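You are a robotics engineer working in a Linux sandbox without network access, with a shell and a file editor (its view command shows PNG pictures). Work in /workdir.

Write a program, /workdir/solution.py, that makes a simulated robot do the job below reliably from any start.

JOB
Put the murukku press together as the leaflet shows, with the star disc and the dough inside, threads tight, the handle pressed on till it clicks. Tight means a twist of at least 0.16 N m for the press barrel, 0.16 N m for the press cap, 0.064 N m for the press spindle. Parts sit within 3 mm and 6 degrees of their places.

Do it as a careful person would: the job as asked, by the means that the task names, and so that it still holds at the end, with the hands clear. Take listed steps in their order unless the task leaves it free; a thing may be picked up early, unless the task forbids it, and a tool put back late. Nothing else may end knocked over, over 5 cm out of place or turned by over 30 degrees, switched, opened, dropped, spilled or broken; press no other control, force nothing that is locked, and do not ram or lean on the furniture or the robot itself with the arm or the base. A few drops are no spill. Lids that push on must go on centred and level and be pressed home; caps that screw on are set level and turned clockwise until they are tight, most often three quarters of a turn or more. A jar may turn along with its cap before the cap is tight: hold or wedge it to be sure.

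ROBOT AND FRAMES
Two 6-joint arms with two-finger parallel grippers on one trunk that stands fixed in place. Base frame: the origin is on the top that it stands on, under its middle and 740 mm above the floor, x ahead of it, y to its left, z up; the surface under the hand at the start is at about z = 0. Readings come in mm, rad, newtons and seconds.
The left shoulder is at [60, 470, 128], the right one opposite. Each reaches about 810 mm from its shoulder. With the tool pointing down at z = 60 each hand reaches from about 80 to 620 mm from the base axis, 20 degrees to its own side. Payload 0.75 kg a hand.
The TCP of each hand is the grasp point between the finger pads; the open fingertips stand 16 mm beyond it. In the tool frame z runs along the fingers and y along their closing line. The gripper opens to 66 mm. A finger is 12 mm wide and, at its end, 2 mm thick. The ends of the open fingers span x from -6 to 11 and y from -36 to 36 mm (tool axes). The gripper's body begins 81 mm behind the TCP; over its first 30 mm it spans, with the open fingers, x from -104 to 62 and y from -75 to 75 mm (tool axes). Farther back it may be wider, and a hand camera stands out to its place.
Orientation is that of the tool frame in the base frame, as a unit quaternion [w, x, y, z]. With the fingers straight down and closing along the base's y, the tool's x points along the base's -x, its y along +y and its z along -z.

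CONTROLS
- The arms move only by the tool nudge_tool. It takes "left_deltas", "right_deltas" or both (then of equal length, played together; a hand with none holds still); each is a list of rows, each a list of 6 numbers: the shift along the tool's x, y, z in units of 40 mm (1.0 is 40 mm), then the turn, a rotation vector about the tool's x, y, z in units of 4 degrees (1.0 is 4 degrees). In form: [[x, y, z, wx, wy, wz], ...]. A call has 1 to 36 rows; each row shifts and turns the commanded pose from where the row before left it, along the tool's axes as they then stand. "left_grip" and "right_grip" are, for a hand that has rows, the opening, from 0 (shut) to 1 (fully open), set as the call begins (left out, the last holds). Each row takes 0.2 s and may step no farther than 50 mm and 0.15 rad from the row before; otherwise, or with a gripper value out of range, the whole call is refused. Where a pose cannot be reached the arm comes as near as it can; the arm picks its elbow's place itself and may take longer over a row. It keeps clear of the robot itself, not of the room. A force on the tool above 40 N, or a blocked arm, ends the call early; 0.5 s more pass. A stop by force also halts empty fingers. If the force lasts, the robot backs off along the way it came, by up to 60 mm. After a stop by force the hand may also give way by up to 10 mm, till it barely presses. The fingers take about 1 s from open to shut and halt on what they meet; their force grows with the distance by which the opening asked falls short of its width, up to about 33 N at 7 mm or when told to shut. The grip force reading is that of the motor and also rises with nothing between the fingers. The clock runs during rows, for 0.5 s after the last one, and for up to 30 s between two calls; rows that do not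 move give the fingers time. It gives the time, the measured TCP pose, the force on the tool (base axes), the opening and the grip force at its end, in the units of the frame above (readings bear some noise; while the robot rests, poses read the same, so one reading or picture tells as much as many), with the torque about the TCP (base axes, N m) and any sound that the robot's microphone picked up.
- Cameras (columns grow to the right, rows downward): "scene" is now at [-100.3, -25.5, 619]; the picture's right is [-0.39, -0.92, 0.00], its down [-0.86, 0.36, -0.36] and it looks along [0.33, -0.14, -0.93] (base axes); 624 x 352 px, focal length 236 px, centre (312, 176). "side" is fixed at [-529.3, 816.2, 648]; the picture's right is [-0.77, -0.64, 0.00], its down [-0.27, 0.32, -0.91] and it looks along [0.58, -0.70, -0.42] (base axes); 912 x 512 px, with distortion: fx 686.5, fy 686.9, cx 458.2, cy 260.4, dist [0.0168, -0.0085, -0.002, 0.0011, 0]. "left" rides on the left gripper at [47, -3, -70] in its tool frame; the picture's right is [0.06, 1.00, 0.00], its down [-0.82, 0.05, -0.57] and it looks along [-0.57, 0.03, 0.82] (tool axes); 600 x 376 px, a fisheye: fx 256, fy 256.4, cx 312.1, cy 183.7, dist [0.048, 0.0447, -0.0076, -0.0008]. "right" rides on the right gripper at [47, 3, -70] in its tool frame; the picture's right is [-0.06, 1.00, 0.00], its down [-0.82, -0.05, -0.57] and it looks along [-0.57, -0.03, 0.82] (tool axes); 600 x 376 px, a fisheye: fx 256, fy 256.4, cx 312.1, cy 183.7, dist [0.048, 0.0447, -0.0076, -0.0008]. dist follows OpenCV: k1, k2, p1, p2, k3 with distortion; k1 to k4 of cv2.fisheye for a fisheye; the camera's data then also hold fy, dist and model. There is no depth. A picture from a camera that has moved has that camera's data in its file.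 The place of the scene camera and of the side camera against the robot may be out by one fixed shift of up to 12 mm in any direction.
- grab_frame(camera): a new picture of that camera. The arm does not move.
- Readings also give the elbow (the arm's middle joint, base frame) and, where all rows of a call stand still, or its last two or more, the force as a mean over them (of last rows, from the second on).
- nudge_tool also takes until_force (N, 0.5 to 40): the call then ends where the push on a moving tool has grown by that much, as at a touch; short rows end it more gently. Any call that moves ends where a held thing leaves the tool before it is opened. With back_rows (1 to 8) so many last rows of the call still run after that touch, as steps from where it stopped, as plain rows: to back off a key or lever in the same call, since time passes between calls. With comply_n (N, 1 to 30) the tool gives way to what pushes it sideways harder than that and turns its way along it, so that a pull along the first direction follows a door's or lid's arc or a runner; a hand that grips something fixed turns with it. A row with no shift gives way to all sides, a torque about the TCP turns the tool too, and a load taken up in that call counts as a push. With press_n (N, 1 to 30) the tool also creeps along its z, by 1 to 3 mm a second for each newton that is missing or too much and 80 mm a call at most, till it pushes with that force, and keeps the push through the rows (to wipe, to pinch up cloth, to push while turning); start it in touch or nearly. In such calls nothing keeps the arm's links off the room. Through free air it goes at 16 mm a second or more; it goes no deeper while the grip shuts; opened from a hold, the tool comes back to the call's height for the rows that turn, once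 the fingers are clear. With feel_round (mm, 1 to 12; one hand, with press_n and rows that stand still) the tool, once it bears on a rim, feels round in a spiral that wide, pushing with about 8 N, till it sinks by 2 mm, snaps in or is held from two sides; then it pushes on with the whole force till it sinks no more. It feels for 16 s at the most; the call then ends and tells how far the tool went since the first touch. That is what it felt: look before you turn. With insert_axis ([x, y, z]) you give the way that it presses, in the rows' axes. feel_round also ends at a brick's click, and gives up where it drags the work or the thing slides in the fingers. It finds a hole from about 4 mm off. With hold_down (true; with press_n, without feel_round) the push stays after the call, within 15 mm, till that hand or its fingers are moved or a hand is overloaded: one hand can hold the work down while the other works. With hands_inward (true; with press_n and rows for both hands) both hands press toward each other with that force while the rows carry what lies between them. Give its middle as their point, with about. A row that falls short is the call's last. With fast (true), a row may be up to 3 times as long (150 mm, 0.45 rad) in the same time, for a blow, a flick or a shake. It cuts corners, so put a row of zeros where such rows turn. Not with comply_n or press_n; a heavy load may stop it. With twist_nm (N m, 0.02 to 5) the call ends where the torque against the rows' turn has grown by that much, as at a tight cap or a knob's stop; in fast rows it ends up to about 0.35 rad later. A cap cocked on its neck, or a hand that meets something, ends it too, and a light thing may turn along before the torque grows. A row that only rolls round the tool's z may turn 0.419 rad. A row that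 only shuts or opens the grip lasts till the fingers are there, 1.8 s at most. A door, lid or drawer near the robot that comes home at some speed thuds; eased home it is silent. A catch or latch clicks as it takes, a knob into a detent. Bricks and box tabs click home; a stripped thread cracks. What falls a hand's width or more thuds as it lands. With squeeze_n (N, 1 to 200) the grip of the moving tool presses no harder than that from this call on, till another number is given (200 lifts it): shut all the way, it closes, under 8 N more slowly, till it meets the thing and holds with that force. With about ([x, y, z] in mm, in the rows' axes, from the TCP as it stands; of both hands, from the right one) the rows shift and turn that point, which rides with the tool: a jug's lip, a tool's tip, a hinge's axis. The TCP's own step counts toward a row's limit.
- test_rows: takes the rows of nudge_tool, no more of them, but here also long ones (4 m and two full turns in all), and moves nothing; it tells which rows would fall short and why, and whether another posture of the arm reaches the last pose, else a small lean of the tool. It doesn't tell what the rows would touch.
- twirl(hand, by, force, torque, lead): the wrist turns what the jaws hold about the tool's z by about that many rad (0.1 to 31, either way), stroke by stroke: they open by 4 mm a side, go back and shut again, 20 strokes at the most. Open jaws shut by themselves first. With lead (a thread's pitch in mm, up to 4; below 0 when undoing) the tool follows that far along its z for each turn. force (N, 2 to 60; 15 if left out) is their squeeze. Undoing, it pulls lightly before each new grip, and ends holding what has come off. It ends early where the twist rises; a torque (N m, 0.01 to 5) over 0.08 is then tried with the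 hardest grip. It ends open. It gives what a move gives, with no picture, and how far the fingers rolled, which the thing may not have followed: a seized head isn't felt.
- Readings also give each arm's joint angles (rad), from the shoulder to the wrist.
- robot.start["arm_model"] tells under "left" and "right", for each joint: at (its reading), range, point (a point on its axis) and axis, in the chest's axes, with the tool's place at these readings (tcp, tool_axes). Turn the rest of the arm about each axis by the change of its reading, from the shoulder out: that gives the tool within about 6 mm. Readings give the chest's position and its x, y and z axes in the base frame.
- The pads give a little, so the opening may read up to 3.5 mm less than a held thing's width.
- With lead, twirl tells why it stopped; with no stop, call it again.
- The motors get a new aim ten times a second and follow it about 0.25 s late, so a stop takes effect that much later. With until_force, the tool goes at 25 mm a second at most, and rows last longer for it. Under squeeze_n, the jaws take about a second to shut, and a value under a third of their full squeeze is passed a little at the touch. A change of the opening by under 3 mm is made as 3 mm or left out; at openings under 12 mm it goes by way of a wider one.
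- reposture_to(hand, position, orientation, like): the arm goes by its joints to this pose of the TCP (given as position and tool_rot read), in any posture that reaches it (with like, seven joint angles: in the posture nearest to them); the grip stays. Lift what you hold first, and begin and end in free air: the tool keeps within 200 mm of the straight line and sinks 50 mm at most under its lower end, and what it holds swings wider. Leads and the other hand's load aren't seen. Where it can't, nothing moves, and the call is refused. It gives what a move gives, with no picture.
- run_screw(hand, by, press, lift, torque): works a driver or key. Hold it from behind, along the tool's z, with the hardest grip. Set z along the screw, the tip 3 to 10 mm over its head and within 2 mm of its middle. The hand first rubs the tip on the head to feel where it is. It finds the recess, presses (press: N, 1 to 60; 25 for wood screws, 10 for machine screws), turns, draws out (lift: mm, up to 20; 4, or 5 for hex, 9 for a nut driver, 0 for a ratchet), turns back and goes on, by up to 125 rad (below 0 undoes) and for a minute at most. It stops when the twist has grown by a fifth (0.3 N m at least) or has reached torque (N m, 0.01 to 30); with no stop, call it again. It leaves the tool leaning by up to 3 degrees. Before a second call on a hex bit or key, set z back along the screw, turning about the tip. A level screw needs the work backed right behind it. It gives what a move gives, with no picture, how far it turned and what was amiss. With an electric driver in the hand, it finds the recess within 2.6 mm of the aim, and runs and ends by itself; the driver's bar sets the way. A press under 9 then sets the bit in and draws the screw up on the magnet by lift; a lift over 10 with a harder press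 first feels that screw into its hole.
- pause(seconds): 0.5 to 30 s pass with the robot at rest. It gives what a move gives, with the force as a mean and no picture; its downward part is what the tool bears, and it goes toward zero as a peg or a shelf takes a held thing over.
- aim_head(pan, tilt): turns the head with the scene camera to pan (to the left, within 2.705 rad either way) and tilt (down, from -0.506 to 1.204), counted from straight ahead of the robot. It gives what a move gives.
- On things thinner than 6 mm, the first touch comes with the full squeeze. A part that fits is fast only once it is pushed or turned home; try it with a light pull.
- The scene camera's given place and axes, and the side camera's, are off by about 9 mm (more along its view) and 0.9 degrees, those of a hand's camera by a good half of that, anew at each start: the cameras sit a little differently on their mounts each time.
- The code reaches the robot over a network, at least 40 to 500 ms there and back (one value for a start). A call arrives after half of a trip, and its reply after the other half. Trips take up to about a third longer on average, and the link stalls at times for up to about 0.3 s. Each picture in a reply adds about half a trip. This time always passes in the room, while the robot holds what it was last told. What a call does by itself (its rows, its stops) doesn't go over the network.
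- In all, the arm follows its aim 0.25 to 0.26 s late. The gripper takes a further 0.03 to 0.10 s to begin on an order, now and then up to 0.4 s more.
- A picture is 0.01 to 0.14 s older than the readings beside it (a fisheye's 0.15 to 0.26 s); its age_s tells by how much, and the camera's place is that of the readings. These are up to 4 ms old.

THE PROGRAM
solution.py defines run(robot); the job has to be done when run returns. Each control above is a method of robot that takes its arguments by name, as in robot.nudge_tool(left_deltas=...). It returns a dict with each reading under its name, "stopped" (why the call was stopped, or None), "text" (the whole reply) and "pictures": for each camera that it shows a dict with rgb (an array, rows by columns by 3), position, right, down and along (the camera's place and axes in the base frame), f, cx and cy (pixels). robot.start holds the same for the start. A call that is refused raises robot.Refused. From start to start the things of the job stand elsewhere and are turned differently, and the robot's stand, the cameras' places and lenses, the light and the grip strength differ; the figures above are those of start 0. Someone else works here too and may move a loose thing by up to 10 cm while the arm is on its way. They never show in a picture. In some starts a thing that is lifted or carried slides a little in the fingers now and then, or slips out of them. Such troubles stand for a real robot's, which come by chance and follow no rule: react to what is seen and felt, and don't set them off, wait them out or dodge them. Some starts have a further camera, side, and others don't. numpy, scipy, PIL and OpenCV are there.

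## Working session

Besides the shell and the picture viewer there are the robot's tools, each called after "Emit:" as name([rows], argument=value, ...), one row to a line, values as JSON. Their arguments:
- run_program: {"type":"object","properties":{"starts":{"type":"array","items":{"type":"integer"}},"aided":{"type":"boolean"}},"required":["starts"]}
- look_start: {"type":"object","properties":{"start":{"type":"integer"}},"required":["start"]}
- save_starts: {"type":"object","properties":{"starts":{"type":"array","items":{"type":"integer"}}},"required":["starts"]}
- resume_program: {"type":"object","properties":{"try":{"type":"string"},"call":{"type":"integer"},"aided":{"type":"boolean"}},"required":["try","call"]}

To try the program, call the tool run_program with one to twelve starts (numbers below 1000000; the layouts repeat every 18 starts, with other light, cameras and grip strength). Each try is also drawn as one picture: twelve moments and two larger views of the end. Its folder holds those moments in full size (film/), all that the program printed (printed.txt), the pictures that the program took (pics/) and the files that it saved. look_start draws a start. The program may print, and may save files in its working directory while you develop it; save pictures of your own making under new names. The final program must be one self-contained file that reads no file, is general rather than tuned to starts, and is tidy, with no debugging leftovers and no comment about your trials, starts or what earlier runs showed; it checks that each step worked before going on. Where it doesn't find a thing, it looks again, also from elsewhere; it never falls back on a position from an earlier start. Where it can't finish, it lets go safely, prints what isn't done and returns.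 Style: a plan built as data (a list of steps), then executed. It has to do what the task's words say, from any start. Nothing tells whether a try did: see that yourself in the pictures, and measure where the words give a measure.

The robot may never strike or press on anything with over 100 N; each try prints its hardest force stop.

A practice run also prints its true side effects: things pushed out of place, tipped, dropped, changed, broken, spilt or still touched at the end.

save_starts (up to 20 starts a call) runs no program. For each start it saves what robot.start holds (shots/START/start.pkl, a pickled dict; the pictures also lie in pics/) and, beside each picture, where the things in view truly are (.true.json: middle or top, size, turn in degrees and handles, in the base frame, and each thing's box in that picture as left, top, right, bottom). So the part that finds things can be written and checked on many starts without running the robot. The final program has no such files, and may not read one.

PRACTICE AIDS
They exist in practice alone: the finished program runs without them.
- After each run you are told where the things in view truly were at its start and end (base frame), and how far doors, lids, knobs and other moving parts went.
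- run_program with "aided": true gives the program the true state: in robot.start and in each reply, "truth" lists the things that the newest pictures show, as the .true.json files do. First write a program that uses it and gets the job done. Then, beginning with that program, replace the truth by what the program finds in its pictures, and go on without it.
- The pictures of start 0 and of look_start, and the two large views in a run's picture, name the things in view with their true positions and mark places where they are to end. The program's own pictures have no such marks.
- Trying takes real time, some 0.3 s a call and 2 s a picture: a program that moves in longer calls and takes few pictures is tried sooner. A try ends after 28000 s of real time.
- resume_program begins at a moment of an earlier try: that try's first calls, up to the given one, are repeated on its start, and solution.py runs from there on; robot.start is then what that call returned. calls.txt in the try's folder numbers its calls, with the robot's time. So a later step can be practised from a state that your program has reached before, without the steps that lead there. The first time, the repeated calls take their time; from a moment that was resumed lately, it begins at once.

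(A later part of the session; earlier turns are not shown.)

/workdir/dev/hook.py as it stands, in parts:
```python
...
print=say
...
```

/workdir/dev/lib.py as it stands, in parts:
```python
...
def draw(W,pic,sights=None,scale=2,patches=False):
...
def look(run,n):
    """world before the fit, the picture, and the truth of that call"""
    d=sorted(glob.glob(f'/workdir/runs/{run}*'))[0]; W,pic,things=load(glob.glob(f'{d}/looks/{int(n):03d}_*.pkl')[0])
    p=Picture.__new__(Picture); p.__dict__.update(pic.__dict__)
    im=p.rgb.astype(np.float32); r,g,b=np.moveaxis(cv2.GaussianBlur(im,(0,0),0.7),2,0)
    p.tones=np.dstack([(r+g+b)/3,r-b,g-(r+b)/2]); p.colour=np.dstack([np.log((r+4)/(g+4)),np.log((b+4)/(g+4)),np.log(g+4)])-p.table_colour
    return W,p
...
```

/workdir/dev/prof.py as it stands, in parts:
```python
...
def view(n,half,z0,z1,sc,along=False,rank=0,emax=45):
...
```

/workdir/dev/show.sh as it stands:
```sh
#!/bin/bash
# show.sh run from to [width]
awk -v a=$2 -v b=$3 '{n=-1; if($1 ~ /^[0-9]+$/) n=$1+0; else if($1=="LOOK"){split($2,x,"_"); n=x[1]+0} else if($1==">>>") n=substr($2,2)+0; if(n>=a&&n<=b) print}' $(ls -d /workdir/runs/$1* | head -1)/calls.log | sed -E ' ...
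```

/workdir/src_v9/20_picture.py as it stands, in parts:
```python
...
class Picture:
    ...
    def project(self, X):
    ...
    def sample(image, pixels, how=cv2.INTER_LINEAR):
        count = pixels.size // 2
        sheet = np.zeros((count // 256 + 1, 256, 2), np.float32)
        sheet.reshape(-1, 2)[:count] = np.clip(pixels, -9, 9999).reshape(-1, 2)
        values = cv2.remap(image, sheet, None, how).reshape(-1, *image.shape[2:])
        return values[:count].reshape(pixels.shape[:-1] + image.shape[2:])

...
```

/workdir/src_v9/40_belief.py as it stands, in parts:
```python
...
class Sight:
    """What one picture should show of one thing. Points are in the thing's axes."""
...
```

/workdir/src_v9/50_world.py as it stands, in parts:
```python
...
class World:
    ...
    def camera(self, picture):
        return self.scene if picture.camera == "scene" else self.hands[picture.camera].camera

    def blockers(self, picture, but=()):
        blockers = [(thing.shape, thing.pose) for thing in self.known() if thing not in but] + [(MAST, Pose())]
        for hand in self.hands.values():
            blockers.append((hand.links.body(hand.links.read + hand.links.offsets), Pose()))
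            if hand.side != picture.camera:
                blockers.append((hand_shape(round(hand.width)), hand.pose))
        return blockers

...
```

```bash
cd /workdir && cat > /tmp/h1.py <<'E'
exec(open('/workdir/dev/lib.py').read())
ims=[]
for run,n in (('052_start67',468),('052_start67',485),('052_start71',528),('052_start74',434)):
    W,p=look(run,n); h=W.hands[p.camera]; t=h.held
    s=Sight(t,p,W.camera(p),W.blockers(p))
    im=draw(W,p,[s],1.4,True); ims.append(im)
    for m,pts in s.patches:
        c=p.sample(p.colour,p.project(s.view@pts)[None])[0]
        print(run,n,m,len(pts)); print(c.T.round(2))
cv2.imwrite('v/a.png',np.vstack([np.hstack(ims[:2]),np.hstack(ims[2:])]))
E
python3 /tmp/h1.py; dev/show.sh 052_start67 455 520 200 | cut -c1-200
```

```text
052_start67 468 brown 6
[[ 0.5  0.5  0.6  0.5  0.6  0.4]
 [-0.4 -0.4 -0.4 -0.3 -0.5 -0.3]
 [ 0.2  0.2 -0.4 -0.1 -0.4 -0. ]]
052_start67 485 brown 6
[[ 0.4  0.5  0.6  0.5  0.6  0.5]
 [-0.3 -0.4 -0.4 -0.4 -0.4 -0.3]
 [-0.8  0.2 -0.6 -0.3 -0.7 -0.3]]
052_start71 528 brown 7
[[ 0.3  0.5  0.6  0.6  0.5  0.6  0.7]
 [-0.2 -0.3 -0.4 -0.4 -0.3 -0.4 -0.5]
 [-0.8 -0.5 -0.5 -0.1 -0.2 -0.1 -0.3]]
052_start74 434 brown 4
[[ 0.5  0.6  0.3  0.3]
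 [-0.4 -0.4 -0.2 -0.2]
 [-0.5 -0.4 -0.9 -0.9]]
455 {right: 8} t=999.7 p=[144.1,6.9,234.6] f=[0.6,1.4,-0.4] w=16.8 g=32.9 
456 {right: 6} t=1001.6 p=[146.2,5.3,236.8] f=[0.4,4.9,1.1] w=16.8 g=33.2 
457 {right: 5} t=1003.3 p=[145.9,4.7,238.0] f=[1.1,3.2,1.0] w=16.8 g=33.6 
  L458_right d=0.3/0.0 hand:0.96[1.4,1.0,-1.1]
459 {right: 5} t=1005.5 p=[143.8,3.7,238.1] f=[-0.5,-1.7,-1.1] w=16.8 g=32.9 
460 {right: 5} t=1007.2 p=[145.8,5.3,237.1] f=[0.8,4.0,1.0] w=16.8 g=32.5 
461 {right: 5} t=1009.0 p=[145.5,3.5,237.3] f=[0.2,-0.1,-1.1] w=16.8 g=32.4 
462 {right: 5} t=1010.6 p=[143.9,4.6,238.0] f=[-0.1,0.4,-0.6] w=16.8 g=32.3 
463 {right: 5} t=1012.3 p=[144.6,5.5,238.1] f=[0.9,0.3,-0.7] w=16.8 g=33.0 
464 {right: 5} t=1014.0 p=[145.5,4.3,238.1] f=[0.3,0.0,-1.0] w=16.8 g=33.2 
>>> @464 bring handle est[ -0.3  -0.4 212.8] t0.8 y-0 turned=0.00 | hand@464 [143, 5] yaw55 z214 t0 ring@464 [142, 5] yaw-124 z0 t0
465 {right: 7} t=1016.1 p=[145.4,5.1,224.2] f=[1.1,4.0,-0.3] w=16.8 g=32.8 
466 {right: 5} t=1017.8 p=[145.6,4.8,222.8] f=[1.0,3.8,7.2] w=16.8 g=32.8 
467 {right: 5} t=1019.5 p=[145.3,5.3,223.2] f=[1.3,0.8,1.0] w=16.8 g=33.2 
  L468_right d=0.2/0.0 hand:0.97[0.8,2.1,-0.3]MOVED[0,-3,0][8,0,0]
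>>> @468 set the handle onto the spindle: the handle did not go in
469 {left: 8} t=1022.5 p=[214.4,77.5,52.4] f=[-1.1,0.7,-2.8] w=0.0 g=6.5 
470 {right: 4} t=1024.0 p=[145.2,5.7,244.6] f=[-0.5,-4.9,-3.2] w=16.8 g=32.7 
471 {right: 4} t=1025.7 p=[144.9,5.3,268.0] f=[-0.6,-4.6,-2.8] w=16.8 g=33.4 
  L472_scene d=0.2/0.0 cap:0.65[1.8,0.8,0.3] spin:0.81[1.3,1.0,-0.3] ring:0.88[1.4,0.8,0.3] hand:0.96[0.5,0.9,-0.4]
>>> @472 fetch handle est[  0.9   4.4 243.5] t8.6 y-0 turned=0.00 | hand@472 [142, 7] yaw55 z243 t1 ring@472 [142, 5] yaw-124 z0 t0
  L473_scene d=0.1/0.0 cap:0.67[1.7,0.8,0.3] spin:0.81[1.3,0.9,-0.3] ring:0.87[1.4,0.8,0.3] hand:0.96[0.4,0.8,-0.4]
474 {right: 7} t=1029.1 p=[154.3,-30.4,260.7] f=[-0.1,4.6,2.9] w=16.8 g=32.9 
  L475_right d=0.5/0.2 hand:0.94[0.2,1.4,0.3] spin:0.61[0.4,0.9,-0.4] cap:0.90[0.8,0.8,0.3]
476 {right: 9} t=1032.3 p=[143.5,2.4,249.9] f=[-0.9,-2.2,-1.2] w=16.8 g=32.8 
477 {right: 5} t=1034.0 p=[143.5,3.7,252.5] f=[0.2,-1.6,-1.5] w=16.8 g=32.8 
478 {right: 6} t=1036.0 p=[144.5,5.6,246.2] f=[1.1,4.3,2.3] w=16.8 g=33.3 
479 {right: 5} t=1037.7 p=[142.7,4.1,243.0] f=[0.0,-1.4,-0.8] w=16.8 g=32.8 
480 {right: 6} t=1039.8 p=[144.1,3.3,246.8] f=[0.6,-1.2,-2.2] w=16.8 g=33.2 
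  L481_right d=0.7/0.3 hand:0.97[0.2,1.9,-2.9] cap:0.71[0.8,0.8,0.3]
482 {right: 7} t=1042.4 p=[143.5,4.9,236.5] f=[0.7,6.4,2.1] w=16.8 g=33.0 
483 {right: 5} t=1044.1 p=[144.9,3.3,240.2] f=[0.6,-1.2,-1.6] w=16.8 g=32.9 
484 {right: 5} t=1045.8 p=[144.6,4.2,239.1] f=[-0.5,-0.4,-2.3] w=16.8 g=33.0 
  L485_right d=0.6/0.2 hand:0.96[-0.8,2.1,-0.9]MOVED[1,-2,-1][6,0,0] cap:0.82[0.8,0.8,0.3]
486 {right: 5} t=1048.1 p=[142.2,3.3,244.8] f=[-0.5,-2.2,-1.6] w=16.8 g=33.1 
487 {right: 6} t=1050.0 p=[143.3,5.2,240.5] f=[0.3,3.2,0.4] w=16.8 g=33.2 
488 {right: 5} t=1052.0 p=[143.1,2.7,243.2] f=[-0.4,-2.3,-2.5] w=16.8 g=32.6 
489 {right: 5} t=1053.6 p=[143.5,5.3,240.6] f=[-0.7,-4.4,-3.2] w=16.8 g=33.1 
490 {right: 5} t=1055.3 p=[143.7,5.6,239.9] f=[1.0,2.9,1.1] w=16.8 g=33.1 
491 {right: 5} t=1057.0 p=[143.6,4.2,237.7] f=[0.1,0.0,-0.4] w=16.8 g=33.2 
>>> @491 bring handle est[ -0.5   0.  210.7] t0.4 y0 turned=0.00 | hand@491 [143, 4] yaw55 z209 t13 ring@491 [142, 5] yaw-124 z0 t0
492 {right: 6} t=1058.9 p=[143.8,3.3,237.5] f=[0.7,3.9,8.4] w=16.8 g=32.7 
493 {right: 5} t=1060.6 p=[142.5,1.4,237.3] f=[-0.1,-4.4,-0.6] w=16.8 g=33.2 
494 {right: 5} t=1062.3 p=[142.5,1.1,237.0] f=[1.6,-1.1,9.9] w=16.8 g=33.6 
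  L495_right d=0.4/0.1 hand:0.90[-0.8,0.7,-0.7] cap:0.74[0.6,0.7,0.3]
>>> @495 set the handle onto the spindle: the handle did not go in
496 {right: 4} t=1064.4 p=[142.1,-1.0,256.9] f=[-0.1,-5.2,-2.5] w=16.8 g=33.2 
  L497_scene d=0.1/0.0 cap:0.61[1.0,0.7,0.3] ring:0.84[0.7,0.7,0.3] spin:0.71[0.7,0.8,-0.4]
>>> @497 fetch handle est[ -6.3  -1.2 229.9] t1.8 y-0 turned=0.00 | hand@497 [141, -1] yaw55 z228 t11 ring@497 [142, 5] yaw-124 z0 t0
  L498_scene d=0.0/0.0 cap:0.60[1.2,0.8,0.3] ring:0.81[0.9,0.7,0.3] spin:0.88[0.9,0.9,-0.4]
499 {right: 36} t=1073.7 p=[137.4,38.2,261.3] f=[-0.2,-5.6,-2.2] w=16.8 g=33.2 
500 {right: 8} t=1076.0 p=[138.2,40.6,259.7] f=[0.8,3.3,1.7] w=16.8 g=32.9 
  L501_right d=0.4/0.1 hand:0.87[3.1,-0.9,-0.9] cap:0.88[2.2,0.1,0.3] spin:0.88[1.9,0.2,-0.4]
502 {right: 10} t=1079.4 p=[145.0,3.2,243.2] f=[0.0,0.6,-1.3] w=16.8 g=32.7 
503 {right: 5} t=1081.1 p=[145.7,5.1,243.2] f=[0.7,4.1,2.0] w=16.8 g=32.9 
  L504_right d=0.3/0.3 hand:0.87[3.0,-0.7,-1.1] cap:0.64[2.3,0.6,0.3] spin:0.73[2.0,0.7,-0.4]
505 {right: 7} t=1083.8 p=[145.3,4.8,234.3] f=[0.9,2.7,-0.1] w=16.8 g=33.2 
  L506_right d=0.3/0.1 hand:0.87[3.8,0.2,-0.9] cap:0.70[2.3,0.8,0.3]
>>> @506 bring handle est[ -0.3   0.5 211.8] t0.2 y-180 turned=0.00 | hand@506 [140, 6] yaw-124 z211 t12 ring@506 [142, 5] yaw-124 z0 t0
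507 {right: 7} t=1086.4 p=[145.2,4.1,233.3] f=[0.4,2.8,7.4] w=16.8 g=33.4 
508 {right: 5} t=1088.1 p=[145.9,0.8,233.0] f=[-0.4,1.2,0.5] w=16.8 g=32.7 
509 {right: 5} t=1089.8 p=[146.3,-0.5,233.2] f=[0.4,0.3,6.8] w=16.8 g=33.4 
  L510_right d=0.2/0.1 hand:0.85[3.9,-0.0,-0.2] cap:0.57[1.6,0.3,0.3]
>>> @510 set the handle onto the spindle: the handle did not go in
511 {right: 4} t=1091.8 p=[146.5,-2.5,256.9] f=[-0.7,-4.0,-2.3] w=16.8 g=33.4 
  L512_scene d=0.2/0.0 cap:0.67[2.1,0.4,0.3] spin:0.81[1.8,0.5,-0.4] ring:0.95[1.8,0.4,0.3] hand:0.98[2.5,-0.2,-0.8]
>>> @512 fetch handle est[ -5.4  -4.5 233.9] t1.3 y-180 turned=0.00 | hand@512 [142, -1] yaw-124 z233 t12 ring@512 [142, 5] yaw-124 z0 t0
  L513_scene d=0.0/0.0 cap:0.67[2.0,0.5,0.3] spin:0.81[1.7,0.6,-0.4] ring:0.95[1.7,0.4,0.3] hand:0.99[2.4,-0.2,-0.7]
514 {right: 7} t=1095.3 p=[137.0,39.0,264.7] f=[1.0,3.8,1.6] w=16.8 g=33.3 
  L515_right d=0.5/0.1 hand:0.87[2.9,-0.2,-1.0] cap:0.93[2.2,0.3,0.3] spin:0.80[1.9,0.4,-0.4]
516 {right: 10} t=1098.7 p=[146.7,4.8,243.5] f=[-0.1,1.2,-1.1] w=16.8 g=33.3 
  L517_right d=0.3/0.2 hand:0.82[3.0,0.0,-0.7] cap:0.68[2.3,0.7,0.3] spin:0.66[2.1,0.7,-0.4]
518 {right: 7} t=1101.3 p=[144.4,5.7,235.2] f=[0.9,2.6,0.0] w=16.8 g=33.0 
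519 {right: 5} t=1103.0 p=[145.4,3.7,234.3] f=[-0.4,-2.0,-1.7] w=16.8 g=32.9 
520 {right: 5} t=1104.7 p=[146.0,4.5,234.2] f=[-0.1,-1.9,-1.4] w=16.8 g=33.0 
```

View /workdir/v/a.png

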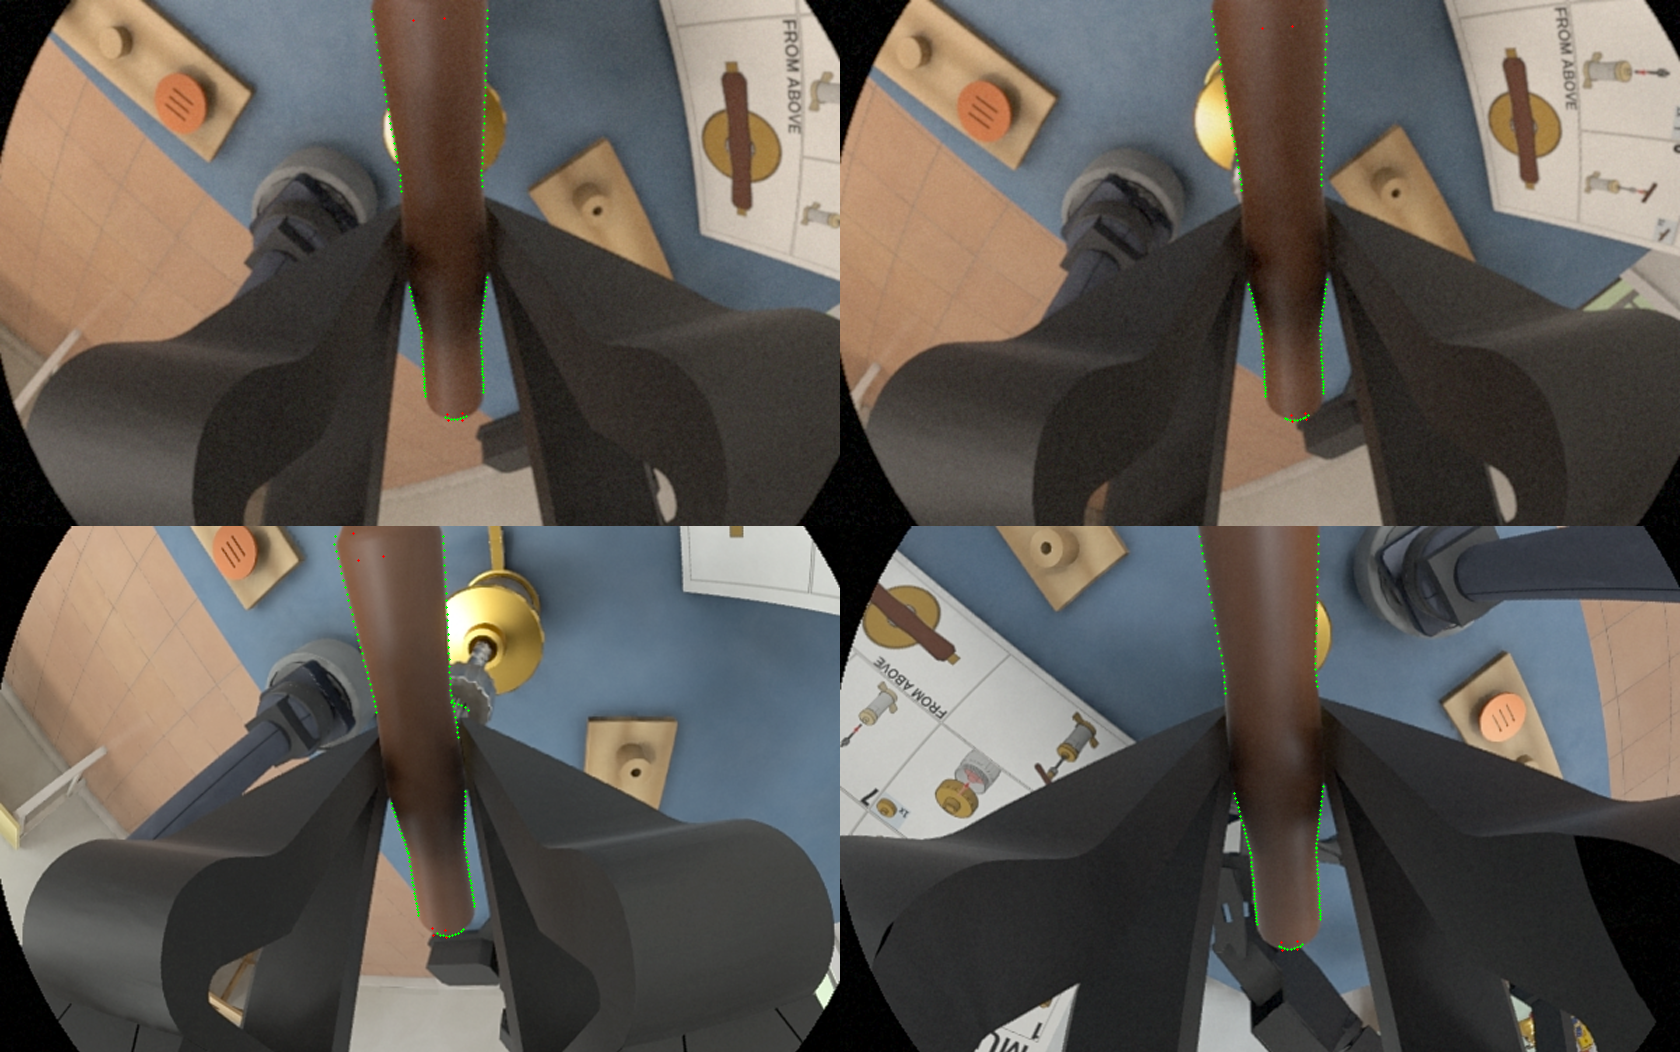

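```bash
cd /workdir && sed -n 55,119p src/30_shapes.py; dev/show.sh 052_start67 672 720 200 | cut -c1-200
```

```text
    given by rest, turned about the vertical. It looks the same again after a turn by period.
    """

    def __init__(self, height, solids, outlines=(), patches=(), period=None, rest=Pose()):
        self.height, self.solids, self.outlines, self.period, self.rest = height, solids, outlines, period, rest
        self.middle = height / 2 * EZ
        self.patches = [(material, np.vstack(points)) for material, *points in patches]
        self.own = [patch for patch in self.patches if self.distance(patch[1]).mean() < 1.5]

    def cuts(self, a, b, skin=0.3):
        return np.any([solid.cuts(a, b, skin) for solid in self.solids], axis=0)

    def distance(self, points):
        return np.min([solid.distance(points) for solid in self.solids], axis=0)

    def surface(self):
        return np.vstack([solid.surface() for solid in self.solids])

    def bounds(self):
        return self.surface.min(0) - 4, self.surface.max(0) + 4

    def swing(self, pose):
        """Steps, in its own axes, that shift it along the table's axes and turn it about them at its middle."""
        return twists(self.middle, pose.R.T)

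    def gap(self, points, far=40):
        """Least distance of the points from the shape, up to far."""
        near = points[((points > self.bounds[0] - far) & (points < self.bounds[1] + far)).all(1)]
        return self.distance(near).min(initial=far) if len(near) else far


class Squashed(Shape):
    """A soft thing's shape, narrowed along its y."""

    def __init__(self, shape, ratio):
        self.scale = np.array([1, ratio, 1])
        super().__init__(shape.height, shape.solids, [functools.partial(self._outline, o) for o in shape.outlines],
                         [(material, points * self.scale) for material, points in shape.own])

    def _outline(self, outline, eye, spacing):
        points, tangents = outline(eye / self.scale, spacing)
        return points * self.scale, unit(tangents * self.scale)

    def cuts(self, a, b, skin=0.3):
        return super().cuts(a / self.scale, b / self.scale, skin)


def board(length, extras=()):
    x, y = length / 2, 40
    corners = [(x, y), (-x, y), (-x, -y), (x, -y), (x, y)]
    along = np.linspace(8 - x, x - 8, 9)
    return Shape(
        10, [Box((-x, -y, 0), (x, y, 10)), *extras],
        [edge for z in (0, 10) for edge in chain(*[c + (z,) for c in corners])],
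        [("wood", lattice(along, [-33, 33], [10])),
         ("wood", lattice([6 - x, x - 6], [-30, -22, 22, 30], [10])),
         ("table", lattice(along, [-50, 50], [3])),
         ("table", lattice([-x - 10, x + 10], [-25, 0, 25], [3]))], period=np.pi)


WING_TOP = [(33, -4, 15), (54, -4, 24), (62, -4, 20), (62, 4, 20), (54, 4, 24), (33, 4, 15)]
WING_SLOPE = Pose((54, 0, 24), rot(-23.2 * DEG * EY))
BAR = [Pose((0, 0, 23.4), rot(turn * DEG * EY)) for turn in (90, -90)]
672 {right: 2} t=1376.0 p=[139.1,-3.9,197.9] f=[-0.2,0.0,-1.8] w=25.8 g=0.1 
673 {right: 14} t=1379.5 p=[181.9,-31.0,197.0] f=[0.6,0.8,0.7] w=25.8 g=0.0 
>>> @673 STEP press the handle on till it clicks t=1379.5 cpu=73
>>> @673 set_on handle est[  0.  -0. 197.] t0.2 y-179 turned=0.00 | hand@673 [142, 5] yaw20 z198 t0 ring@673 [142, 5] yaw-124 z0 t0
674 {left: 1, left_grip: 0.0, sq: 10} t=1380.4 p=[203.9,336.7,229.1] f=[0.4,0.2,0.2] w=0.0 g=7.1 
675 {left: 2} t=1381.6 p=[203.9,336.7,229.1] f=[-0.5,0.1,0.4] w=0.0 g=6.9 
676 {left: 36} t=1389.7 p=[206.2,109.0,98.4] f=[-0.9,1.6,-0.3] w=0.0 g=6.6 
677 {left: 17} t=1393.7 p=[208.5,70.3,57.4] f=[-1.0,0.3,0.6] w=0.0 g=7.2 
  L678_left d=0.3/0.1 ring:0.80[0.5,3.4,0.4]
679 {left: 8} t=1396.5 p=[199.1,61.0,32.1] f=[-0.3,0.7,-0.1] w=0.0 g=6.9 
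  L680_left d=0.1/0.0 ring:0.78[0.5,3.5,0.4]
681 {left: 9} t=1399.5 p=[189.0,52.3,19.6] f=[-0.7,-0.3,0.9] w=0.0 g=6.7 
682 {left: 6} t=1401.5 p=[187.5,56.4,16.0] f=[0.3,-1.4,-1.1] w=0.0 g=7.0 
683 {left: 5} t=1403.2 p=[186.0,56.0,16.7] f=[0.4,-0.3,-0.7] w=0.0 g=6.8 
684 {left: 5} t=1404.9 p=[187.0,56.6,17.7] f=[0.9,-1.6,-0.4] w=0.0 g=6.3 
685 {right: 1, right_grip: 1.0, sq: 200} t=1406.4 p=[181.8,-31.2,196.7] f=[0.6,1.0,-0.2] w=65.7 g=0.0 
686 {right: 2} t=1407.5 p=[181.8,-31.2,196.7] f=[-0.1,0.9,-0.3] w=65.7 g=0.0 
687 {right: 36} t=1416.1 p=[146.7,7.7,266.5] f=[0.7,6.3,2.0] w=65.7 g=0.0 
688 {right: 5} t=1417.9 p=[146.9,8.2,247.2] f=[0.5,4.5,1.9] w=65.7 g=0.1 
  L689_right d=0.9/0.1 hand:0.68[-0.7,3.4,-1.6] MISS cap(m1.15,c0.4,f0.24) ring(m0.78,c0.4)
>>> @689 {self.side + "_deltas": rows[:36]}, **options))
>>> @689 press the handle on till it clicks: row 1 steps farther than a row can; nothing moved
690 {left: 8} t=1421.1 p=[215.8,71.1,55.6] f=[-0.2,0.3,-1.4] w=0.0 g=7.0 
  L691_scene d=0.1/0.0 cap:0.78[0.7,2.0,0.4] hand:0.94[0.8,2.3,-1.6] MISS ring(m0.73,c0.4)
>>> @691 set_on handle est[ -0.1   0.1 197. ] t0.2 y179 turned=0.00 | hand@691 [142, 5] yaw20 z198 t0 ring@691 [142, 5] yaw-124 z0 t0
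692 {left: 1, left_grip: 0.0, sq: 10} t=1422.7 p=[215.8,71.2,55.6] f=[-0.6,0.2,-1.7] w=0.0 g=6.8 
693 {left: 2} t=1423.8 p=[215.8,71.2,55.6] f=[-0.6,0.6,-1.4] w=0.0 g=6.9 
694 {left: 7} t=1425.9 p=[227.1,34.9,60.7] f=[-1.6,1.8,0.7] w=0.0 g=6.9 
  L695_left d=0.0/0.0 
696 {left: 9} t=1428.9 p=[212.2,23.8,33.1] f=[-1.2,2.4,0.8] w=0.0 g=6.8 
  L697_left d=0.0/0.0 
698 {left: 9} t=1431.8 p=[203.8,16.5,16.9] f=[-0.8,2.1,-0.1] w=0.0 g=6.8 
699 {left: 5} t=1433.5 p=[203.9,16.4,17.0] f=[-2.1,1.8,-0.9] w=0.0 g=6.8 
700 {left: 6} t=1435.4 p=[205.4,18.8,16.4] f=[0.2,0.0,-0.6] w=0.0 g=7.2 
701 {left: 5} t=1437.1 p=[203.8,20.3,19.1] f=[0.5,0.0,-0.7] w=0.0 g=7.1 
702 {right: 13} t=1440.5 p=[146.1,2.6,250.0] f=[-0.4,0.6,0.3] w=65.7 g=0.0 
  L703_right d=0.9/0.1 hand:0.71[0.3,3.7,-1.6] cap:0.88[0.1,3.6,0.4]
704 {right: 5} t=1442.7 p=[145.4,5.2,251.3] f=[-0.4,3.6,1.2] w=65.7 g=0.1 
705 {right: 12} t=1445.9 p=[145.7,3.9,222.5] f=[0.0,-0.4,-0.5] w=65.7 g=0.1 
706 {right: 1, right_grip: 0.0, sq: 200} t=1447.4 p=[144.7,3.4,224.4] f=[-0.7,-1.0,-0.3] w=16.8 g=32.6 
707 {right: 2} t=1448.5 p=[144.7,3.4,224.4] f=[-0.4,-0.8,0.0] w=16.8 g=32.3 
>>> @707 grip_in_press handle est[ -0.1  -0.1 197. ] t0.3 y179 turned=0.00 | hand@707 [142, 4] yaw20 z198 t0 ring@707 [142, 5] yaw-124 z0 t0
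  L708_left d=0.0/0.0 
709 {right: 5} t=1450.6 p=[144.2,3.3,224.2] f=[0.6,-1.3,5.5] w=16.8 g=32.8 
710 {right: 5} t=1452.4 p=[144.0,3.3,224.1] f=[0.3,2.0,11.5] w=16.8 g=33.1 
711 {right: 5} t=1454.1 p=[144.0,3.4,223.9] f=[0.7,-1.7,12.6] w=16.8 g=33.3 
712 {right: 5} t=1455.8 p=[144.4,3.4,224.3] f=[0.7,3.1,0.4] w=16.8 g=32.2 
713 {right: 1, right_grip: 1.0, sq: 200} t=1457.3 p=[144.3,3.4,224.3] f=[0.0,2.1,1.9] w=66.0 g=0.0 
714 {right: 2} t=1458.4 p=[144.3,3.4,224.3] f=[0.7,0.6,0.2] w=66.0 g=0.0 
715 {right: 10} t=1461.1 p=[143.6,0.9,255.4] f=[-1.0,-2.8,-1.6] w=66.0 g=0.0 
716 {right: 6} t=1463.0 p=[144.0,8.0,258.6] f=[0.1,0.1,0.1] w=66.0 g=0.1 
717 {right: 24} t=1468.6 p=[143.7,10.3,264.0] f=[-0.6,0.4,0.3] w=66.0 g=0.0 
  L718_right d=0.7/0.2 cap:0.80[0.3,3.6,0.0] ring:0.88[-0.0,3.7,0.0]MOVED[0,0,0][0,0,34] MISS spin(m1.30,c0.3) hand(m0.58,c1.0)!
>>> @718 press the handle on till it clicks: the handle is not where it was
719 {left: 8} t=1471.8 p=[230.0,31.3,56.3] f=[-0.7,0.3,-2.0] w=0.0 g=6.6 
  L720_scene d=0.0/0.0 cap:0.87[1.5,2.2,0.1] ring:0.84[1.1,2.4,0.0] MISS hand(m0.29,c0.6)!
>>> @720 set_on handle est[  0.   0. 197.] t0.1 y179 turned=0.00 | hand@720 [142, 4] yaw20 z198 t0 ring@720 [142, 5] yaw-124 z0 t0
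```

```bash
cd /workdir && dev/show.sh 052_start67 520 690 260 | grep -E "^  L|>>>" | cut -c1-220
```

```text
  L521_right d=0.2/0.1 hand:0.85[3.3,-0.3,0.0] cap:0.69[2.3,0.7,0.3]
>>> @521 bring handle est[ -0.5  -0.3 211.7] t0.6 y-180 turned=0.00 | hand@521 [141, 6] yaw-124 z210 t12 ring@521 [142, 5] yaw-124 z0 t0
  L525_right d=0.3/0.1 hand:0.84[3.2,-0.4,-0.6] cap:0.63[2.2,0.6,0.3]
>>> @525 set the handle onto the spindle: the handle did not go in
  L527_scene d=0.1/0.0 cap:0.67[1.9,0.5,0.3] spin:0.83[1.7,0.6,-0.4] ring:0.94[1.6,0.5,0.3] hand:0.95[2.8,-0.6,-1.2]
  L531_right d=0.4/0.2 hand:0.88[2.2,0.1,0.0] ring:0.88[1.5,0.5,0.3]
  L540_right d=2.5/0.1 hand:0.91[2.3,2.3,-0.4]MOVED[-1,-5,0][0,0,-7] ring:0.89[1.9,2.4,0.3]
  L541_scene d=0.1/0.0 hand:0.90[2.2,2.4,-0.5] cap:0.65[2.2,2.5,0.3] spin:0.88[2.0,2.5,-0.4] ring:0.90[1.9,2.4,0.3]
  L545_right d=0.4/0.2 hand:0.88[2.2,2.5,-0.4]
>>> @545 examine handle est[-182.7 -190.2   11.3] t11.0 y-152 turned=0.00 | hand@545 [190, -253] yaw-97 z12 t0 ring@545 [142, 5] yaw-124 z0 t0
  L549_right d=0.3/0.1 hand:0.90[3.9,2.4,-0.5] cap:0.99[2.1,2.4,0.4] ring:0.88[1.8,2.4,0.3]
  L551_right d=0.3/0.1 hand:0.86[3.9,2.4,-0.3] ring:0.94[1.7,2.4,0.3]
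  L554_right d=0.2/0.1 hand:0.82[4.0,2.2,-0.2] ring:0.90[1.7,2.4,0.3]
  L556_right d=0.2/0.1 hand:0.77[3.9,2.1,-0.0] ring:0.91[1.7,2.4,0.3]
  L560_right d=0.1/0.0 hand:0.90[4.0,1.6,0.5]
>>> @560 pick_up handle est[-183.2 -192.5   71.2] t13.7 y-151 turned=0.00 | hand@560 [189, -254] yaw-96 z71 t1 ring@560 [142, 5] yaw-124 z0 t0
>>> @560 fetch handle est[-183.2 -192.5   71.2] t13.7 y-151 turned=0.00 | hand@560 [189, -254] yaw-96 z71 t1 ring@560 [142, 5] yaw-124 z0 t0
  L561_scene d=0.1/0.0 cap:0.65[2.0,2.4,0.4] spin:0.88[1.8,2.5,-0.3] ring:0.84[1.7,2.4,0.3] hand:0.95[3.8,1.5,0.3]
  L563_right d=0.3/0.3 hand:1.00[3.2,1.6,-0.8] cap:0.88[3.0,2.8,0.4] spin:0.78[2.7,2.8,-0.3]
  L566_right d=0.5/0.2 hand:0.93[3.9,1.7,0.1] cap:0.68[3.0,3.0,0.4] spin:0.70[2.7,3.0,-0.3]
  L568_right d=0.4/0.1 hand:0.97[4.4,2.1,-0.4] cap:0.64[3.0,3.0,0.4]
>>> @568 bring handle est[ -0.7   0.5 212.3] t0.3 y-180 turned=0.00 | hand@568 [140, 6] yaw-125 z211 t14 ring@568 [142, 5] yaw-124 z0 t0
  L572_right d=0.3/0.1 hand:0.95[4.1,2.1,-0.4] cap:0.68[3.0,3.2,0.4]
>>> @572 set the handle onto the spindle: the handle did not go in
  L574_scene d=0.2/0.0 cap:0.61[2.6,3.0,0.4] spin:0.82[2.3,3.0,-0.3] ring:0.94[2.3,2.9,0.4] hand:1.00[3.7,1.6,-0.4]
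>>> @574 fetch handle est[ -1.1  -0.9 233.3] t1.7 y180 turned=0.00 | hand@574 [141, 5] yaw-125 z230 t14 ring@574 [142, 5] yaw-124 z0 t0
  L575_scene d=0.1/0.0 cap:0.63[2.5,2.9,0.4] spin:0.76[2.3,3.0,-0.3] ring:0.94[2.2,2.9,0.4] hand:1.00[3.6,1.5,-0.4]
  L578_right d=0.3/0.2 hand:0.92[0.1,3.3,-1.1] cap:0.95[2.2,2.3,0.4] spin:0.74[2.0,2.3,-0.4]
  L580_right d=0.2/0.1 hand:0.90[-0.7,4.1,-0.1]MOVED[1,-3,-2][7,1,0] cap:0.79[1.8,2.5,0.4] spin:0.63[1.6,2.5,-0.4]
  L585_right d=0.3/0.0 hand:0.84[0.3,6.0,-0.7]MOVED[2,-1,0][3,0,0] cap:0.72[1.8,2.5,0.4] spin:0.75[1.6,2.6,-0.4] ring:0.96[1.5,2.5,0.4]
>>> @588 bring handle est[  0.2  -0.1 213.4] t0.3 y-0 turned=0.00 | hand@588 [144, 2] yaw55 z212 t24 ring@588 [142, 5] yaw-124 z0 t0
  L592_right d=0.9/0.2 hand:0.83[0.4,5.7,-0.6] cap:0.69[1.7,2.2,-0.6] ring:0.92[0.4,2.1,0.3]
>>> @592 set the handle onto the spindle: the handle did not go in
>>> @592 RECOVER FAILED the right arm cannot reach [142.   3. 248.]
>>> @592 fetch handle est[ -2.1  -1.4 205. ] t2.6 y0 turned=0.00 | hand@592 [143, 0] yaw55 z203 t22 ring@592 [142, 6] yaw-125 z0 t1
  L593_scene d=0.0/0.0 cap:0.59[2.4,2.3,-0.6] ring:0.81[1.1,2.2,0.4]
  L596_right d=1.0/0.2 hand:0.87[3.8,-0.3,0.6] cap:0.68[2.3,3.3,0.4] spin:0.69[2.1,3.4,-0.4] ring:0.98[2.0,3.3,0.4]
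  L598_right d=0.5/0.1 hand:0.92[5.0,0.7,-0.0]MOVED[-2,-1,0][3,0,0] cap:0.75[2.3,3.5,0.4] spin:0.77[2.1,3.6,-0.4] ring:1.00[2.0,3.5,0.4]
  L601_right d=0.5/0.0 hand:0.92[5.1,1.5,-0.3] cap:0.71[2.3,3.5,0.4] spin:0.75[2.1,3.6,-0.4] ring:0.98[2.0,3.5,0.4]
>>> @601 bring handle est[ -0.5  -0.2 213.3] t1.0 y-180 turned=0.00 | hand@601 [139, 8] yaw-124 z211 t28 ring@601 [142, 6] yaw-125 z0 t0
  L605_right d=0.9/0.2 cap:0.51[1.4,4.3,-0.6] hand:0.93[4.6,1.6,-0.2] ring:0.71[3.1,3.4,-0.6]
>>> @605 set the handle onto the spindle: the handle did not go in
  L607_scene d=0.1/0.0 cap:0.73[3.1,2.1,0.4] hand:0.87[3.9,0.6,0.0] spin:0.68[2.9,2.2,-0.4] ring:0.96[2.7,2.1,0.4]
>>> @607 fetch handle est[ -3.6  -1.6 227.7] t2.1 y-179 turned=0.00 | hand@607 [140, 4] yaw-124 z225 t27 ring@607 [142, 6] yaw-124 z0 t0
  L608_scene d=0.0/0.0 cap:0.76[3.0,2.0,0.4] hand:0.90[3.8,0.5,0.0] spin:0.71[2.7,2.2,-0.4] ring:0.92[2.6,2.1,0.4]
  L610_right d=0.3/0.1 hand:0.90[4.9,0.0,0.3]MOVED[0,-1,-1][3,0,0] cap:0.70[1.9,2.5,0.4] spin:0.72[1.7,2.7,-0.4] ring:1.00[1.6,2.6,0.4]
  L613_right d=0.2/0.0 hand:0.90[4.5,-1.0,0.3] cap:0.68[2.0,2.5,0.4] spin:0.65[1.7,2.7,-0.5] ring:1.00[1.6,2.6,0.4]
  L620_right d=0.3/0.0 cap:0.68[1.9,2.6,0.4] hand:0.89[5.6,1.5,-0.5] spin:0.59[1.7,2.7,-0.5] ring:1.00[1.6,2.6,0.4]
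>>> @621 bring handle est[ -0.2   0.4 212.3] t0.2 y-180 turned=0.00 | hand@621 [138, 8] yaw-124 z211 t34 ring@621 [142, 6] yaw-124 z0 t0
  L625_right d=0.6/0.1 cap:0.57[1.9,3.7,-0.6] hand:0.93[4.7,0.6,0.4] ring:0.75[2.5,2.8,0.4]
>>> @625 set the handle onto the spindle: the handle did not go in
  L627_scene d=0.1/0.0 cap:0.71[2.6,2.8,0.4] hand:0.92[4.3,0.7,-0.6] spin:0.83[2.3,3.0,-0.5] ring:0.94[2.2,2.9,0.4]
  L629_right d=0.0/0.0 hand:0.91[5.1,1.0,0.3]
  L637_right d=3.0/0.1 hand:0.45[13.2,-4.3,6.9]MOVED[8,-3,0][0,0,-4]
  L638_scene d=0.1/0.0 cap:0.69[0.5,3.5,0.4] hand:0.72[3.1,5.6,6.9]MOVED[-10,10,0][0,0,0] spin:0.83[0.2,3.7,-0.5] ring:0.97[0.1,3.6,0.4]
  L642_right d=3.0/0.2 hand:0.48[5.0,4.5,6.7] MISS spinH(m1.82,c0.3,f0.27)
>>> @642 examine handle est[-265.7   -3.3    7.6] t90.0 y65 turned=0.00 | hand@642 [14, -219] yaw-100 z0 t90 ring@642 [142, 5] yaw-124 z0 t0
  L646_right d=0.2/0.1 hand:0.92[-2.4,3.7,-0.4]
  L648_right d=0.7/0.1 hand:0.94[-2.1,3.8,-0.3]
  L650_right d=0.1/0.0 hand:0.87[-2.1,3.6,-0.3]
  L652_right d=0.2/0.0 hand:0.80[-1.9,3.5,-0.3]
  L656_right d=0.0/0.0 hand:0.95[-2.0,3.5,0.7]MOVED[0,0,0][1,-3,0]
>>> @656 pick_up handle est[-266.2   -8.2   66.5] t92.9 y-157 turned=0.00 | hand@656 [15, -221] yaw-100 z56 t93 ring@656 [142, 5] yaw-124 z0 t0
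>>> @656 fetch handle est[-266.2   -8.2   66.5] t92.9 y-157 turned=0.00 | hand@656 [15, -221] yaw-100 z56 t93 ring@656 [142, 5] yaw-124 z0 t0
  L657_scene d=0.0/0.0 cap:0.67[0.6,3.3,0.4] spin:0.83[0.4,3.5,-0.5] ring:0.97[0.3,3.4,0.4]
  L660_right d=1.4/0.0 hand:0.80[0.5,2.8,0.2] spin:0.62[-0.1,3.7,-0.5] cap:0.94[0.2,3.5,0.4] MISS ring(m0.71,c0.3)
  L663_right d=0.2/0.0 hand:0.82[-0.1,2.7,0.3] cap:0.91[0.2,3.5,0.4] spin:0.59[-0.1,3.7,-0.5]
  L665_right d=0.2/0.0 hand:0.79[-0.5,2.5,0.8] cap:0.90[0.0,3.6,0.4] spin:0.45[-0.3,3.8,-0.5]
>>> @665 bring handle est[ -0.7   0.2 213.5] t0.2 y-180 turned=0.00 | hand@665 [142, 6] yaw56 z213 t0 ring@665 [142, 5] yaw-124 z0 t0
  L669_right d=0.2/0.1 hand:0.71[-0.3,2.5,0.0] cap:0.75[0.1,3.3,-0.6] MISS spin(m0.68,c0.4)
>>> @673 STEP press the handle on till it clicks t=1379.5 cpu=73
>>> @673 set_on handle est[  0.  -0. 197.] t0.2 y-179 turned=0.00 | hand@673 [142, 5] yaw20 z198 t0 ring@673 [142, 5] yaw-124 z0 t0
  L678_left d=0.3/0.1 ring:0.80[0.5,3.4,0.4]
  L680_left d=0.1/0.0 ring:0.78[0.5,3.5,0.4]
  L689_right d=0.9/0.1 hand:0.68[-0.7,3.4,-1.6] MISS cap(m1.15,c0.4,f0.24) ring(m0.78,c0.4)
>>> @689 {self.side + "_deltas": rows[:36]}, **options))
>>> @689 press the handle on till it clicks: row 1 steps farther than a row can; nothing moved
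```

```bash
cd /workdir && ls dev; cat dev/sub.py; sed -n 95,163p src/20_picture.py
```

```text
base0.py
c_barrel.py
c_dough.py
c_handle.py
c_handle0.py
c_spindle.py
calib.py
colours.py
d1.py
d2.py
d3.py
d3b.py
d3c.py
d4.py
drops.py
e1.py
e2.py
e3.py
e4.py
e5.py
e6.py
e7.py
e_dough.py
e_nowedge.py
e_roll.py
e_tap.py
eng.py
errmodel.py
fing.py
fing2.py
fits.pkl
fits2.pkl
fric.py
hook.py
joints.py
kin0.py
layouts.pkl
lib.py
mkworlds.py
mounts.pkl
posefit.py
prof.py
r1.py
r2.py
r3.py
res.sh
resat.py
shapeba.py
show.sh
stack.py
stiff.py
sub.py
t1.py
t2.py
t3.py
t4.py
t_bar.py
t_disc.py
t_dough.py
t_drops.py
t_end.py
t_fall.py
t_first.py
t_grasp.py
t_init.py
t_lay.py
t_move.py
t_occ.py
t_off.py
t_off2.py
t_reach.py
t_replay.py
t_room.py
t_slide.py
t_sp.py
t_top.py
t_wedge.py
turns.py
vis0.py
def sub(f,*pairs):
    s=open('/workdir/'+f).read()
    for a,b in pairs:
        assert a in s,(f,a)
        s=s.replace(a,b)
    open('/workdir/'+f,'w').write(s)
def cut(f,a,b,new):
    s=open('/workdir/'+f).read(); i=s.index(a); j=s.index(b,i) if b else len(s)
    open('/workdir/'+f,'w').write(s[:i]+new+s[j:])
    def project(self, X):
        if self.lens is None:
            scale = 1 / np.maximum(X[..., 2], 1e-3)
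        else:
            off = np.hypot(X[..., 0], X[..., 1]) + 1e-9
            angle = np.arctan2(off, X[..., 2])
            scale = (self._bend(np.minimum(angle, 1.4)) + np.maximum(angle - 1.4, 0)) / off
        return self.centre + self.focal * X[..., :2] * scale[..., None]

    def ray(self, pixels):
        x = (np.asarray(pixels, float) - self.centre) / self.focal
        if self.lens is None:
            return unit(np.concatenate([x, np.ones_like(x[..., :1])], -1))
        angles = np.linspace(0, 1.4, 400)
        angle = np.interp(norm(x), self._bend(angles), angles)[..., None]
        return np.concatenate([unit(x) * np.sin(angle), np.cos(angle)], -1)

    @staticmethod
    def sample(image, pixels, how=cv2.INTER_LINEAR):
        count = pixels.size // 2
        sheet = np.zeros((count // 256 + 1, 256, 2), np.float32)
        sheet.reshape(-1, 2)[:count] = np.clip(pixels, -9, 9999).reshape(-1, 2)
        values = cv2.remap(image, sheet, None, how).reshape(-1, *image.shape[2:])
        return values[:count].reshape(pixels.shape[:-1] + image.shape[2:])

    def shows(self, pixels):
        return self.sample(self.usable, pixels, cv2.INTER_NEAREST) > 0

    def blank(self, outline):
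        """Leave out what lies within a closed outline."""
        mask = np.zeros_like(self.usable)
        cv2.fillPoly(mask, [np.round(np.clip(self.project(outline), -3000, 3000)).astype(np.int32)], 1)
        self.usable[cv2.dilate(mask, np.ones((7, 7), np.uint8)) > 0] = 0

    def groove(self, view, radius, z):
        """How clearly a line runs round a cylinder, whose pose is view, at about a height."""
        x, y, _ = view.inv().p
        angles, heights = np.meshgrid(np.arctan2(y, x) + np.linspace(-0.9, 0.9, 25), spaced(z - 5, z + 5, 0.5))
        pixels = self.project(view @ np.dstack([radius * np.cos(angles), radius * np.sin(angles), heights]))
        light = self.sample(self.colour, pixels)[..., 2]
        return (abs(light[6:] + light[:-6] - 2 * light[3:-3]) * self.shows(pixels).all(0)).mean(1).max()

    def across(self, X, T):
        """Pixels of the points X, and the tangents T and outward normals as they show there."""
        at = self.project(X)
        along = unit(self.project(X + 0.05 * T) - at)
        return at, along, np.stack([-along[..., 1], along[..., 0]], -1)

    def edges(self, X, T, reach):
        """Seek an edge across each outline point; give its plane through the lens and a weight."""
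        at, along, out = self.across(X, T)
        steps = np.arange(-reach - 1, reach + 1.01, 0.5)
        grid = (at[:, None, None] + out[:, None, None] * steps[:, None, None]
                + along[:, None, None] * np.array([[-1.0], [0.0], [1.0]]))
        tones = self.sample(self.tones, grid).mean(2)
        slope, steps = norm(tones[:, 2:] - tones[:, :-2]), steps[1:-1]
        middle = slope[:, 1:-1]
        peaks = (middle >= slope[:, 2:]) & (middle > slope[:, :-2])
        merit = peaks * np.sqrt(middle) * np.exp(-(steps[1:-1] / reach) ** 2)
        i, k = np.arange(len(X)), merit.argmax(1) + 1
        before, top, after = slope[i, k - 1], slope[i, k], slope[i, k + 1]
        offset = steps[k] + np.clip(0.25 * (before - after) / np.minimum(before - 2 * top + after, -1e-6),
                                    -0.5, 0.5)
        edge = at + out * offset[:, None]
        ray = self.ray(edge)
        planes = unit(np.cross(ray, self.ray(edge + 0.5 * along)))
        return planes, ramp(top, 2, 9) * (merit.max(1) > 0)
```

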